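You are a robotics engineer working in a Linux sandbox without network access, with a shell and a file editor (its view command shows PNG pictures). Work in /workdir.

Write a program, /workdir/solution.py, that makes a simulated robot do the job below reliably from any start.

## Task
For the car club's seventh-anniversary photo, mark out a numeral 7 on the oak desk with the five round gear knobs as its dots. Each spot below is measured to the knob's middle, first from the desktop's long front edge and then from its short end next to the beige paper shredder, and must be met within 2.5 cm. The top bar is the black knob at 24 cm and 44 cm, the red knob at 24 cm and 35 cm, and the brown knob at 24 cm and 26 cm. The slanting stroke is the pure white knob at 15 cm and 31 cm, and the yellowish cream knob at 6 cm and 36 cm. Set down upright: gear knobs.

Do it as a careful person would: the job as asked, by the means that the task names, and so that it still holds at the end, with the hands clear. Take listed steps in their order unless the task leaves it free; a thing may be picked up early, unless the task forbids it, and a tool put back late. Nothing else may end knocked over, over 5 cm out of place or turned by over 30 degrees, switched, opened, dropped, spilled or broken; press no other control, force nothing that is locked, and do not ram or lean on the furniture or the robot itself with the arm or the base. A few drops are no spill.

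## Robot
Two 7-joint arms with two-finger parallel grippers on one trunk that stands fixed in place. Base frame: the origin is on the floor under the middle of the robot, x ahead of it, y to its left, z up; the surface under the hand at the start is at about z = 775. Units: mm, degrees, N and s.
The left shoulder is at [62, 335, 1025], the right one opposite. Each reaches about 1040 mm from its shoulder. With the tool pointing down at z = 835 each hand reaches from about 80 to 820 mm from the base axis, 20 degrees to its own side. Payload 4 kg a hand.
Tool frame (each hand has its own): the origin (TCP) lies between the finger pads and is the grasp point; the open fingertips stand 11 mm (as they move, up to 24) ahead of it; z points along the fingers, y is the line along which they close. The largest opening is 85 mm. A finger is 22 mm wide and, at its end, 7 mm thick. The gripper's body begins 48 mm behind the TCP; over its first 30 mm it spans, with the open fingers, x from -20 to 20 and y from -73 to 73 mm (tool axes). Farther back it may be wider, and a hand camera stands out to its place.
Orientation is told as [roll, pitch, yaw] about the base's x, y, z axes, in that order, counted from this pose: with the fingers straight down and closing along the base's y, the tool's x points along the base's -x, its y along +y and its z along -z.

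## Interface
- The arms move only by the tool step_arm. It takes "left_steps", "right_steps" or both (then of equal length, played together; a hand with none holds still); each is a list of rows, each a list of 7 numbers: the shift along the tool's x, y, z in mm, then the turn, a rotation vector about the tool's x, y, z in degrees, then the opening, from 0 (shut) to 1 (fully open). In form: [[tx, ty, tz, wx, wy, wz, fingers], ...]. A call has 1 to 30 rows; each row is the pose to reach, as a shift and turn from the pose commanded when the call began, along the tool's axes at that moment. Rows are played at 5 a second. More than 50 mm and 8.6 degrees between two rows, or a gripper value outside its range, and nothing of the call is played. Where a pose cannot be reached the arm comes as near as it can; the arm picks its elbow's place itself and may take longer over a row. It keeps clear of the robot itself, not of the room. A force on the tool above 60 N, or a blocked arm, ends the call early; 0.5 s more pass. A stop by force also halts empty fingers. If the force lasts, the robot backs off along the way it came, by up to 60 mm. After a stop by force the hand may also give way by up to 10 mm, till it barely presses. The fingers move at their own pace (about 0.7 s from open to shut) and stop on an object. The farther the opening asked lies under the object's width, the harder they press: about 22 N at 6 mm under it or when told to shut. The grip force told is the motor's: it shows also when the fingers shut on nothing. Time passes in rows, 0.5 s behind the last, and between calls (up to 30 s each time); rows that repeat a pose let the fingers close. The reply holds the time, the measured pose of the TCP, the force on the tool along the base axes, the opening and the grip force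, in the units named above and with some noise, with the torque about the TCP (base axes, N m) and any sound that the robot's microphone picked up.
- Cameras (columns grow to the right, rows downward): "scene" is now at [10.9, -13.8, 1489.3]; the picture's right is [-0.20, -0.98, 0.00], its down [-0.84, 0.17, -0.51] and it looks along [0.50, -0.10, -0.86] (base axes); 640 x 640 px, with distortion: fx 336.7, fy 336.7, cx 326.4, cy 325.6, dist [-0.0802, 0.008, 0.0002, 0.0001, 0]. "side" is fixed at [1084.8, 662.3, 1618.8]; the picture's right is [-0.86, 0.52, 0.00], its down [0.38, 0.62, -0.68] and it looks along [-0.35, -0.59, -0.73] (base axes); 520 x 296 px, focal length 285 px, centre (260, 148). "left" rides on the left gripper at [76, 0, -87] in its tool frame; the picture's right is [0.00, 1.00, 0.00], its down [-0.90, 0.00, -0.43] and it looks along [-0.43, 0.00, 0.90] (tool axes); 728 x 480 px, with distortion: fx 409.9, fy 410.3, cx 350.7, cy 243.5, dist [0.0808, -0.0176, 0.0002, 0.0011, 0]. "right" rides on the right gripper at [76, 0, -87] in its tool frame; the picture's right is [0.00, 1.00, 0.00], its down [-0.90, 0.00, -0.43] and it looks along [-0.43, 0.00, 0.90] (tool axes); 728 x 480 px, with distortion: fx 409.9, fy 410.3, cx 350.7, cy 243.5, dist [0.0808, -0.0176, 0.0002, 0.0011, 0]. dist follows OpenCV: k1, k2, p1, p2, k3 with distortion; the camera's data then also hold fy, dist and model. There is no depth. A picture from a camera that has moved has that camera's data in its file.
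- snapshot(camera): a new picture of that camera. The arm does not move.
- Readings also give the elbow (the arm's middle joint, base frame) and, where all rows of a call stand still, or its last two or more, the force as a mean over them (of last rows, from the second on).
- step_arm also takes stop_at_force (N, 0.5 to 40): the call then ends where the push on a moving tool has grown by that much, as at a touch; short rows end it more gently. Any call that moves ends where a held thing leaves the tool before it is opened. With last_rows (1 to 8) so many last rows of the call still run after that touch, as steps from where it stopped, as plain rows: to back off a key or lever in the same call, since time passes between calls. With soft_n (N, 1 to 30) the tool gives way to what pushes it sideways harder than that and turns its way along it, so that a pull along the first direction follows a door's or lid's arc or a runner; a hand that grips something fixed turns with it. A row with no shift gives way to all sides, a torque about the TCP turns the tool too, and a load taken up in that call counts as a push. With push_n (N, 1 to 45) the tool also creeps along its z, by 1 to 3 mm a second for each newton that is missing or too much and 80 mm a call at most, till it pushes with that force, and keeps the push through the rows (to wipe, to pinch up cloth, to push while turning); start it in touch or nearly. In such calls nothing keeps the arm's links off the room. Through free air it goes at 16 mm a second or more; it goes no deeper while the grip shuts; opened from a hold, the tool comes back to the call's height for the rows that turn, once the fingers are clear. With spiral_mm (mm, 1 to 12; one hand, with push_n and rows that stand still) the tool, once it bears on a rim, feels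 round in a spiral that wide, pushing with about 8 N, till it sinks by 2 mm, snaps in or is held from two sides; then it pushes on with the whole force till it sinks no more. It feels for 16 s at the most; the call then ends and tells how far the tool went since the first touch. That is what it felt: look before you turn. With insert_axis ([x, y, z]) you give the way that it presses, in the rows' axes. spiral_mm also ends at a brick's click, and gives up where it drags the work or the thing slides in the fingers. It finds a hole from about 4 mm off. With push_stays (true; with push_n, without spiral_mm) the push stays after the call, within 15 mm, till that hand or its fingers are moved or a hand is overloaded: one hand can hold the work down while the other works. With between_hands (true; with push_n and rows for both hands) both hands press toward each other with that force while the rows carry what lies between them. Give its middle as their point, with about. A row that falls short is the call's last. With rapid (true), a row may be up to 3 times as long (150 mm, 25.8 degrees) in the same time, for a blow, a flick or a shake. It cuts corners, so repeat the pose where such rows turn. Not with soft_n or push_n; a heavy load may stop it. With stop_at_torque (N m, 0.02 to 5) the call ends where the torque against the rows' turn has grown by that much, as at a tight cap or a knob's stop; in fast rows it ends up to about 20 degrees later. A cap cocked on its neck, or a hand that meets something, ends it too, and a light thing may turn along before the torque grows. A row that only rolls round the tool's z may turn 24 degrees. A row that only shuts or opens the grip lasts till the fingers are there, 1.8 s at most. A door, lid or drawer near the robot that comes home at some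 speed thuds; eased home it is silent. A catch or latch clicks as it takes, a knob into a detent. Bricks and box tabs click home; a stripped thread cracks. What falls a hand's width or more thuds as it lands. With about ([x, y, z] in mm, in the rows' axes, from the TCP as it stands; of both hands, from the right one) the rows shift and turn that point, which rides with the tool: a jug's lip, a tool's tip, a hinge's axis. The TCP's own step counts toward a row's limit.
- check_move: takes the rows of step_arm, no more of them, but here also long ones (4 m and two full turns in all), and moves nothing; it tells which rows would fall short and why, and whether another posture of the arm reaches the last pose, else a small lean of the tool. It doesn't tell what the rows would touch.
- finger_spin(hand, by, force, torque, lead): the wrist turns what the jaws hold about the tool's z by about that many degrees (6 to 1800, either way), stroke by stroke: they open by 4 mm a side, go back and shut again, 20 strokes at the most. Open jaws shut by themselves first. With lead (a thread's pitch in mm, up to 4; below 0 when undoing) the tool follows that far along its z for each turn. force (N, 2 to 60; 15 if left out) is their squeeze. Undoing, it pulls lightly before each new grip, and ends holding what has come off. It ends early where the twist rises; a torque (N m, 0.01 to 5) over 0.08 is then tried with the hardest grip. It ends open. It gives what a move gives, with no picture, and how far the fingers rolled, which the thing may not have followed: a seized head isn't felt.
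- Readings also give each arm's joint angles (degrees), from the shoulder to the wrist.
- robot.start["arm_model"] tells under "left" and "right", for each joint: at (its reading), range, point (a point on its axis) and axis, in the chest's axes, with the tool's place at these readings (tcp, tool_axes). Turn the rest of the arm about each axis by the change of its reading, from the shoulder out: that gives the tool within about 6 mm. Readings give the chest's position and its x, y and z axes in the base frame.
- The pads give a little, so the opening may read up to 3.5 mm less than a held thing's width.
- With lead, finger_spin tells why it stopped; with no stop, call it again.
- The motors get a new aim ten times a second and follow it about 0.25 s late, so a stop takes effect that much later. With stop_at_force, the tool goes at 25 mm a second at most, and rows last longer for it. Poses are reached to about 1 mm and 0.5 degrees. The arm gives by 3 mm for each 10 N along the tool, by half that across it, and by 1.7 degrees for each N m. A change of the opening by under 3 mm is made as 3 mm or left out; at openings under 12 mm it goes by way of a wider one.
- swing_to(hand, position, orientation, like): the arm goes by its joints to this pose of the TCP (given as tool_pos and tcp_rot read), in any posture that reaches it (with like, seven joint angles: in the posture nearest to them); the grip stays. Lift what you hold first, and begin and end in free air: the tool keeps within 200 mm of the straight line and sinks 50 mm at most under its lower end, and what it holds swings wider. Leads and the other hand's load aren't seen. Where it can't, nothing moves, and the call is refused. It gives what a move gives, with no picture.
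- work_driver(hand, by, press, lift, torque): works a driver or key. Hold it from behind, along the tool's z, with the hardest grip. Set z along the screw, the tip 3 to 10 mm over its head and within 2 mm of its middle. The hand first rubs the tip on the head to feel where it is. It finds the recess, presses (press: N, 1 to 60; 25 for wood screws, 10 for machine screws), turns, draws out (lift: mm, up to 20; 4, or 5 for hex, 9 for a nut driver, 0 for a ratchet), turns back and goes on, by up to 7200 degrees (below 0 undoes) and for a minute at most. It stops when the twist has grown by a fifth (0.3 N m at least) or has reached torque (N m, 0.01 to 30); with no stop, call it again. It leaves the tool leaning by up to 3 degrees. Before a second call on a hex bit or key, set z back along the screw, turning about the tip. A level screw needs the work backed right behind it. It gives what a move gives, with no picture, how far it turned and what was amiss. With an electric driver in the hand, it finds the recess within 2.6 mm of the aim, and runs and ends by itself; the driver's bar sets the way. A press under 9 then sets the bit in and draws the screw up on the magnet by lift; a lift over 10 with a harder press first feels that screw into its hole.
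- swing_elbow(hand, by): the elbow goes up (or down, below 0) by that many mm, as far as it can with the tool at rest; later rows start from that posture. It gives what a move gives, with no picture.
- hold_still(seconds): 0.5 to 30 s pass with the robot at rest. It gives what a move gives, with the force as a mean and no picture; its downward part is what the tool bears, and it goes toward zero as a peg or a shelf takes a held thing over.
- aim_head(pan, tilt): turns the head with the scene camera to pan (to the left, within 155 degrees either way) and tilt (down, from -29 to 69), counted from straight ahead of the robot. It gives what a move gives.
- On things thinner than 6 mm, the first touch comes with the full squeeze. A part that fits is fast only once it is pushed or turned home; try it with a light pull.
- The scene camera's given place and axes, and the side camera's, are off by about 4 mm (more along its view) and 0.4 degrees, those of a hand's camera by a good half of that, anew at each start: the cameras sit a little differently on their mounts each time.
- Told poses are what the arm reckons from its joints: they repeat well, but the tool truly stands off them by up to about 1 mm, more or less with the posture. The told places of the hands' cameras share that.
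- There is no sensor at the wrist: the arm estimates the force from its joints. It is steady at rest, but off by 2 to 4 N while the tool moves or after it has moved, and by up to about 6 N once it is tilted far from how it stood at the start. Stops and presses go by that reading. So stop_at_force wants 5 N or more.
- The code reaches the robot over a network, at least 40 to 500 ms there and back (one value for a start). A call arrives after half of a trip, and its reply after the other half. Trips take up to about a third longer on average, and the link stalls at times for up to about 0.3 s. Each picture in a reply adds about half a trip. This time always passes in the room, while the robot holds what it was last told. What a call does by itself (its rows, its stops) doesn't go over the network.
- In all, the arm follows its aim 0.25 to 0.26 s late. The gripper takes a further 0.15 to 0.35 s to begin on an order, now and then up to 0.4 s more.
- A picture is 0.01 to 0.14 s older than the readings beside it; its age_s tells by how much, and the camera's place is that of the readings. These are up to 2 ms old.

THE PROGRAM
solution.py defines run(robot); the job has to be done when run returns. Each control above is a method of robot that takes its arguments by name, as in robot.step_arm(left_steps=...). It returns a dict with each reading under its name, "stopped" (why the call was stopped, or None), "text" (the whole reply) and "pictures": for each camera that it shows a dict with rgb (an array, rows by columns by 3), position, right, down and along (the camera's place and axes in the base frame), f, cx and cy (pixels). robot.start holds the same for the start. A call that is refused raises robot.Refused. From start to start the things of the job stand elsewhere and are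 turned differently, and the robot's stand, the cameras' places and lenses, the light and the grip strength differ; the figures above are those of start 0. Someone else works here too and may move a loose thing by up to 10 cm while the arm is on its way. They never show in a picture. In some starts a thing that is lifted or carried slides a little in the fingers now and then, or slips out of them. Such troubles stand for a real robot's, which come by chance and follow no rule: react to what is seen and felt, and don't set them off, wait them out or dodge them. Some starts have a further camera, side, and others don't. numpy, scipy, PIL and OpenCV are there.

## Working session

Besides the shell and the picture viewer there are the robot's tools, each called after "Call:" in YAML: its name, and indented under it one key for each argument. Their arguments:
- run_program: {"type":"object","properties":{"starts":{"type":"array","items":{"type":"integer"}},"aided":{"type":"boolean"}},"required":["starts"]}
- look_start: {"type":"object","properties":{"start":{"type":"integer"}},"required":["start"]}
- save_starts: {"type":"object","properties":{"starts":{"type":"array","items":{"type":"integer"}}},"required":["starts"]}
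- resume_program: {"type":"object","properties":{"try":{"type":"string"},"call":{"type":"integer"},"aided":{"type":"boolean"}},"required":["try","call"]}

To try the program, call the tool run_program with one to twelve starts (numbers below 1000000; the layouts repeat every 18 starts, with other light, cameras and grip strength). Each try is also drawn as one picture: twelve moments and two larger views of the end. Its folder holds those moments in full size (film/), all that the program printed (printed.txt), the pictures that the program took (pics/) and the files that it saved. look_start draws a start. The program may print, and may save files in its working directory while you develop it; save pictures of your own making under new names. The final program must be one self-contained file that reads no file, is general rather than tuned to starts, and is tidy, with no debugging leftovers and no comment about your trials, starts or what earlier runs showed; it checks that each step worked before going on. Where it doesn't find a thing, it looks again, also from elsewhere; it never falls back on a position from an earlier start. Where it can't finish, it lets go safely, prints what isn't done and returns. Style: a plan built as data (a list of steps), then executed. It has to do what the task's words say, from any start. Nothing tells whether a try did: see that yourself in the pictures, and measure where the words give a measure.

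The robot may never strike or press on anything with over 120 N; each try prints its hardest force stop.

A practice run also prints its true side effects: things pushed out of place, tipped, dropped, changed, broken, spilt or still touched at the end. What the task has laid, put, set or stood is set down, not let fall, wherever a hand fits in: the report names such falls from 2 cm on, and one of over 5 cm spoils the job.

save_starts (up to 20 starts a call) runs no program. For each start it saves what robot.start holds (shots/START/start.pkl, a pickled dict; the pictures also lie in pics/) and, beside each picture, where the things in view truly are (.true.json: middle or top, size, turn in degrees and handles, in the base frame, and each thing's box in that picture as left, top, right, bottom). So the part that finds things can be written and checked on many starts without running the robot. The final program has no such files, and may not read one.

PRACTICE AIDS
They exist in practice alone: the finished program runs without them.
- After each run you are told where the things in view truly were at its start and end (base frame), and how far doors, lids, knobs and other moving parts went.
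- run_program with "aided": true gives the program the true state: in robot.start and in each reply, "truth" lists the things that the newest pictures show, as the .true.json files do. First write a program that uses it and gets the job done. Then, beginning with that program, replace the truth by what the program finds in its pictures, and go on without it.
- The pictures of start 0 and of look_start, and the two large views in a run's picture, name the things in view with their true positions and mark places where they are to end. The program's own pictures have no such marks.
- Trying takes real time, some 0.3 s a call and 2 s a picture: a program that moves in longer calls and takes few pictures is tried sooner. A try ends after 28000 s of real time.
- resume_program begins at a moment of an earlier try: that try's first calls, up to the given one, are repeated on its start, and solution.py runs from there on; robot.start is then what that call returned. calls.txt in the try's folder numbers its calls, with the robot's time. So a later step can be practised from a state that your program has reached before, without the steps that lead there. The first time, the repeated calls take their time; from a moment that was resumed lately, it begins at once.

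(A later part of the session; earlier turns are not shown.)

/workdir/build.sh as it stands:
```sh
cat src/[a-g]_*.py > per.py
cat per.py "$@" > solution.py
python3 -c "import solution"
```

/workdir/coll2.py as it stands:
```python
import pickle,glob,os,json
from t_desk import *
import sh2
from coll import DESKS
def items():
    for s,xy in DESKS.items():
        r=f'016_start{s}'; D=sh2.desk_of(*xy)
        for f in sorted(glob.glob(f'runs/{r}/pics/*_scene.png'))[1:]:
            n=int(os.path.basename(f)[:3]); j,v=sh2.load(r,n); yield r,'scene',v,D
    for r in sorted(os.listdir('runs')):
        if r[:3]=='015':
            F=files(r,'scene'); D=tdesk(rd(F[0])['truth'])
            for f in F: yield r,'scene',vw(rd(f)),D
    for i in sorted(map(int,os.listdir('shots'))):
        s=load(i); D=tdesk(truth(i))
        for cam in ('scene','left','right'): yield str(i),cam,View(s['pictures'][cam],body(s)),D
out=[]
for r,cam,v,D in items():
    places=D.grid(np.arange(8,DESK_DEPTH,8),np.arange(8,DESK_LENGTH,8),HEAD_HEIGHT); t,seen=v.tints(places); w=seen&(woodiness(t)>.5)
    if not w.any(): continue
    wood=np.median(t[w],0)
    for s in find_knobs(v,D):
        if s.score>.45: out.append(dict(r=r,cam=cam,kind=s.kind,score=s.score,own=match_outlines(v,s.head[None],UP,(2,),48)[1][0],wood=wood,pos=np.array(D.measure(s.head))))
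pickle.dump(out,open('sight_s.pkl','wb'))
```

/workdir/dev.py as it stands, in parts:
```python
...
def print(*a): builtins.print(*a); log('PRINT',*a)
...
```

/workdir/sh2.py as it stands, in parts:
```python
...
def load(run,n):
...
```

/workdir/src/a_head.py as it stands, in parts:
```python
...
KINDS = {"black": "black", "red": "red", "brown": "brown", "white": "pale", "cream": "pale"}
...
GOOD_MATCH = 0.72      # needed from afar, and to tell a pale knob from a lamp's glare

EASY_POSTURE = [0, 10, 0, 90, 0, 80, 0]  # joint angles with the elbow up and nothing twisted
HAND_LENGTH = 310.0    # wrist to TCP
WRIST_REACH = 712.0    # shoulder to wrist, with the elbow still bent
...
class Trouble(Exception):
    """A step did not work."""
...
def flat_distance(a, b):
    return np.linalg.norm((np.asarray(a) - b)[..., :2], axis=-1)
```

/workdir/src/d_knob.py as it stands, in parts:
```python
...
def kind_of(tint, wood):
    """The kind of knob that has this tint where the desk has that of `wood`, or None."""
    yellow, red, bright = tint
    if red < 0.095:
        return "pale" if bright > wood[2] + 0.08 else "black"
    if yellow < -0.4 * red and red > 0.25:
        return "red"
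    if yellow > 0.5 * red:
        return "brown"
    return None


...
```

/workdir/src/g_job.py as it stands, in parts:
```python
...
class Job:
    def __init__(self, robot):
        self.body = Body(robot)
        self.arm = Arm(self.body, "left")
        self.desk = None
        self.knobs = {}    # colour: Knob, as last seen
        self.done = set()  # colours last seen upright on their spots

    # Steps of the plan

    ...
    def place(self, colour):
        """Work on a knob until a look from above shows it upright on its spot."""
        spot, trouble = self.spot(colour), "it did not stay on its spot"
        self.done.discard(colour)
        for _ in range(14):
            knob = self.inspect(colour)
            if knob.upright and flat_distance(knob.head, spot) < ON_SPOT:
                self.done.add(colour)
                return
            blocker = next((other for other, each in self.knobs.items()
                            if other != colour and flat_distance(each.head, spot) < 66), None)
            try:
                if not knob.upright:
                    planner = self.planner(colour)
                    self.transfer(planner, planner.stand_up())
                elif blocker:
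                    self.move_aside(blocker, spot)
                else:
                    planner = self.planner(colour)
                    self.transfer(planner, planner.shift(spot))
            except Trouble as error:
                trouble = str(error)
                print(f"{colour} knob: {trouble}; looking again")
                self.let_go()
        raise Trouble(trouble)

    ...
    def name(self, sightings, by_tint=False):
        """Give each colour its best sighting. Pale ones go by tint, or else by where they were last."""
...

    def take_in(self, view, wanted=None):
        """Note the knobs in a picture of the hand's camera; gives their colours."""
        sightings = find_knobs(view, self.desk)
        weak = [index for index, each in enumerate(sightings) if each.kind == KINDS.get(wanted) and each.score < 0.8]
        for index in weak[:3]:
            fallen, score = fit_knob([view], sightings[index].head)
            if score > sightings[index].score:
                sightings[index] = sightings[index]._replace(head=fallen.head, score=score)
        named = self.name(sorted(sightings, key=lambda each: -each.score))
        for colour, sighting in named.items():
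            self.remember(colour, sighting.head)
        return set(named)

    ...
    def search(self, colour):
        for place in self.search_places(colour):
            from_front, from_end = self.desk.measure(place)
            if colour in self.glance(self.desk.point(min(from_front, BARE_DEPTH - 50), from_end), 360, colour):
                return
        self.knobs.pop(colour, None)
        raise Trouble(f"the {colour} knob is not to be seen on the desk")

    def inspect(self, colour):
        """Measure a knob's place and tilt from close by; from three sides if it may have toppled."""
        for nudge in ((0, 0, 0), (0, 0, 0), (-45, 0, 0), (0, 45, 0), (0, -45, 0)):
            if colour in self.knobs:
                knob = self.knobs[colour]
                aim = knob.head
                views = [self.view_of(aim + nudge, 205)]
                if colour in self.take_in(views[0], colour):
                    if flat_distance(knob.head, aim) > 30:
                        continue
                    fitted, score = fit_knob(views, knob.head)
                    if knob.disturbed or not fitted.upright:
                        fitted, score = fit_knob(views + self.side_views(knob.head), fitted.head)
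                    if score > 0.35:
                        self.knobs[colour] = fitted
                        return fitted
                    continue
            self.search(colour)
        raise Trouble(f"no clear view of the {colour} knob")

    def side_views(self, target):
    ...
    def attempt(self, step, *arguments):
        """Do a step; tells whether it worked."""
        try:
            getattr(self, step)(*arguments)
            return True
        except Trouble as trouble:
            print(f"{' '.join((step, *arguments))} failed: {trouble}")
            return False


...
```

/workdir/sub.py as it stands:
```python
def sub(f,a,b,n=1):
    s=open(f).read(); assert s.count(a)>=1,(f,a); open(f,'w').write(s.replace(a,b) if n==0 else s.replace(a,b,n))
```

```bash
cd /workdir && cp solution.py solution_v1.py && cat > /tmp/fix.py <<'EOF'
from sub import sub
sub('src/d_knob.py','''    yellow, red, bright = tint
    if red < 0.095:
        return "pale" if bright > wood[2] + 0.08 else "black"
    if yellow < -0.4 * red and red > 0.25:
        return "red"
    if yellow > 0.5 * red:
        return "brown"
    return None
''','''    yellower, redder, brighter = tint - wood
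    greyish = abs(tint[1]) < wood[1] / 2
    if yellower < -0.18 and redder > 0:
        return "red"
    if greyish and brighter > 0.11:
        return "pale"
    if 0.05 < yellower < 0.3 and -0.16 < redder < 0.02:
        return "brown"
    if greyish and brighter < 0.04:
        return "black"
    return None
''')
g='src/g_job.py'
sub(g,'''        self.done = set()  # colours last seen upright on their spots
''','''        self.done = set()  # colours last seen upright on their spots
        self.mirages = []  # places that seemed to hold a knob until they were seen from close by
''')
sub(g,'''    def take_in(self, view, wanted=None):
''','''    def credible(self, sighting, wanted):
        """Whether a sighting is good, of the knob sought, or near to where such a knob was, and no mirage."""
        if any(flat_distance(sighting.head, place) < 20 for place in self.mirages):
            return sighting.score > CLEAR_MATCH
        expected = any(KINDS[colour] == sighting.kind and flat_distance(sighting.head, knob.head) < 130
                       for colour, knob in self.knobs.items())
        return sighting.score > GOOD_MATCH or sighting.kind == KINDS.get(wanted) or expected

    def take_in(self, view, wanted=None):
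''')
sub(g,'''        weak = [index for index, each in enumerate(sightings) if each.kind == KINDS.get(wanted) and each.score < 0.8]
''','''        weak = [index for index, each in enumerate(sightings)
                if each.kind == KINDS.get(wanted) and each.score < CLEAR_MATCH]
''')
sub(g,'''        named = self.name(sorted(sightings, key=lambda each: -each.score))
''','''        sightings = [each for each in sightings if self.credible(each, wanted)]
        named = self.name(sorted(sightings, key=lambda each: -each.score))
''')
sub('src/a_head.py','''
EASY_POSTURE''','''CLEAR_MATCH = 0.8      # leaves no doubt

EASY_POSTURE''')
sub(g,'''    def inspect(self, colour):
        """Measure a knob's place and tilt from close by; from three sides if it may have toppled."""
''','''    def inspect(self, colour):
        """Find a knob and measure it. A place where that keeps failing is ruled out."""
        for _ in range(2):
            if self.measure(colour):
                return self.knobs[colour]
            self.mirages.append(self.knobs.pop(colour).head)
        raise Trouble(f"no clear view of the {colour} knob")

    def measure(self, colour):
        """Fit a knob's place and tilt from close by, from three sides if it may have toppled; tells if that worked."""
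''')
sub(g,'''                        return fitted
                    continue
            self.search(colour)
        raise Trouble(f"no clear view of the {colour} knob")
''','''                        return True
                    continue
            self.search(colour)
        return False
''')
sub(g,'''        self.done.discard(colour)
        for _ in range(14):''','''        self.done.discard(colour)
        self.mirages.clear()
        for _ in range(14):''')
EOF
PYTHONPATH=/workdir python /tmp/fix.py && sh build.sh && awk 'length>120{print FILENAME": "FNR": "length}' solution.py; sed -n 44,56p solution.py
for k in u a s; do cp sight_$k.pkl old_$k.pkl; done; (python coll.py u; python coll2.py) & python coll.py a; wait
python - <<'EOF'
import pickle,numpy as np
np.set_printoptions(suppress=True,linewidth=200)
for k in 'uas':
    key=lambda s:(s['r'],s.get('n',s.get('cam')),tuple(s['pos'].round()),round(s['score'],3))
    O={key(s):s for s in pickle.load(open(f'old_{k}.pkl','rb'))}; N={key(s):s for s in pickle.load(open(f'sight_{k}.pkl','rb'))}
    print(k,len(O),len(N))
    for q in sorted(set(O)|set(N)):
        a,b=O.get(q),N.get(q); s=a or b
        if (a and a['kind'])!=(b and b['kind']) and s['score']>(.66 if s.get('cam')=='scene' else .5):
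            print(' ',q[0],q[1],s['pos'].round(),q[3],a and a['kind'],'->',b and b['kind'],(s['own']-s['wood']).round(2),s.get('err'))
EOF
```

```text
HEAD_HEIGHT = 31.0
HEAD_RADIUS = 22.0
MIRROR_RIM = 1.5       # this much of a glossy knob's rim mirrors the desk
KINDS = {"black": "black", "red": "red", "brown": "brown", "white": "pale", "cream": "pale"}
FAIR_MATCH = 0.5       # enough for a dark or coloured knob seen from near by
GOOD_MATCH = 0.72      # needed from afar, and to tell a pale knob from a lamp's glare
CLEAR_MATCH = 0.8      # leaves no doubt

EASY_POSTURE = [0, 10, 0, 90, 0, 80, 0]  # joint angles with the elbow up and nothing twisted
HAND_LENGTH = 310.0    # wrist to TCP
WRIST_REACH = 712.0    # shoulder to wrist, with the elbow still bent
GRIP_OPENING = 35.0    # asked of the fingers for a firm hold
FINGER_ROOM = 17.0     # the open fingers are this much wider than the knob
u 694 672
  016_start300 110 [147. 665.] 0.521 brown -> pale [ 0.01 -0.14  0.12] None
  016_start305 38 [325. 437.] 0.561 brown -> None [ 0.14  0.11 -0.06] None
  016_start305 59 [187. 665.] 0.507 brown -> None [ 0.11  0.07 -0.1 ] None
  016_start305 59 [335. 437.] 0.598 brown -> None [ 0.13  0.11 -0.06] None
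  016_start305 64 [188. 665.] 0.515 brown -> None [ 0.11  0.06 -0.1 ] None
  016_start305 64 [335. 436.] 0.609 brown -> None [ 0.13  0.11 -0.06] None
  016_start305 69 [335. 436.] 0.598 brown -> None [ 0.13  0.11 -0.06] None
  016_start305 74 [336. 436.] 0.583 brown -> None [ 0.13  0.11 -0.06] None
  016_start305 79 [188. 666.] 0.515 brown -> None [ 0.11  0.06 -0.11] None
  016_start305 79 [335. 436.] 0.611 brown -> None [ 0.13  0.11 -0.06] None
  016_start305 164 [329. 430.] 0.541 brown -> None [ 0.13  0.1  -0.06] None
  016_start305 164 [337. 164.] 0.725 brown -> None [ 0.13  0.1  -0.14] None
  016_start305 175 [178. 699.] 0.742 black -> brown [ 0.15 -0.09 -0.04] None
  016_start305 182 [178. 699.] 0.759 black -> brown [ 0.14 -0.1  -0.04] None
  016_start305 198 [331. 166.] 0.555 brown -> None [ 0.13  0.1  -0.1 ] None
  016_start305 200 [329. 430.] 0.551 brown -> None [ 0.13  0.11 -0.07] None
  016_start305 200 [339. 163.] 0.739 brown -> None [ 0.13  0.1  -0.14] None
  016_start306 19 [109. 634.] 0.572 pale -> None [-0.02 -0.16  0.1 ] None
a 1904 1921
  008_start7 73 [  7. 406.] 0.509 None -> pale [ 0.01 -0.12  0.14] 69.55276905458715
  015_start206 23 [129. 172.] 0.541 None -> brown [ 0.06  0.01 -0.07] 40.76939131282679
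s 826 865
  14 scene [406. 146.] 0.692 None -> black [-0.02 -0.16 -0.1 ] None
```

```bash
cd /workdir && python - <<'EOF'
import pickle,numpy as np
S=sum((pickle.load(open(f'sight_{k}.pkl','rb')) for k in 'uas'),[])
B=sorted([(round(float(s['own'][1]-s['wood'][1]),3),round(s['score'],2),s.get('err') and round(s['err'])) for s in S if s['kind']=='brown' and s['score']>.52],key=lambda t:t[0])
print(B[:5],B[-10:])
from sub import sub
sub('src/d_knob.py','-0.16 < redder < 0.02','-0.16 < redder < 0')
sub('src/g_job.py','''        expected = any(KINDS[colour] == sighting.kind and flat_distance(sighting.head, knob.head) < 130
                       for colour, knob in self.knobs.items())
''','''        expected = any(colour not in self.knobs or flat_distance(sighting.head, self.knobs[colour].head) < 130
                       for colour, kind in KINDS.items() if kind == sighting.kind)
''')
sub('src/g_job.py','"""Whether a sighting is good, of the knob sought, or near to where such a knob was, and no mirage."""','"""Whether a sighting is good, of the knob sought, or where such a knob may well be, and no mirage."""')
EOF
sh build.sh; md5sum solution.py
```

```text
[(-0.131, 0.77, None), (-0.131, 0.79, None), (-0.13, 0.82, None), (-0.13, 0.58, None), (-0.128, 0.88, None)] [(0.009, 0.56, None), (0.009, 0.56, None), (0.01, 0.65, None), (0.011, 0.54, 41), (0.011, 0.54, None), (0.012, 0.57, None), (0.015, 0.56, None), (0.018, 0.54, None), (0.019, 0.53, None), (0.019, 0.54, None)]
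1e8f0460cd0d0ea615f9a531f4991621  solution.py
```

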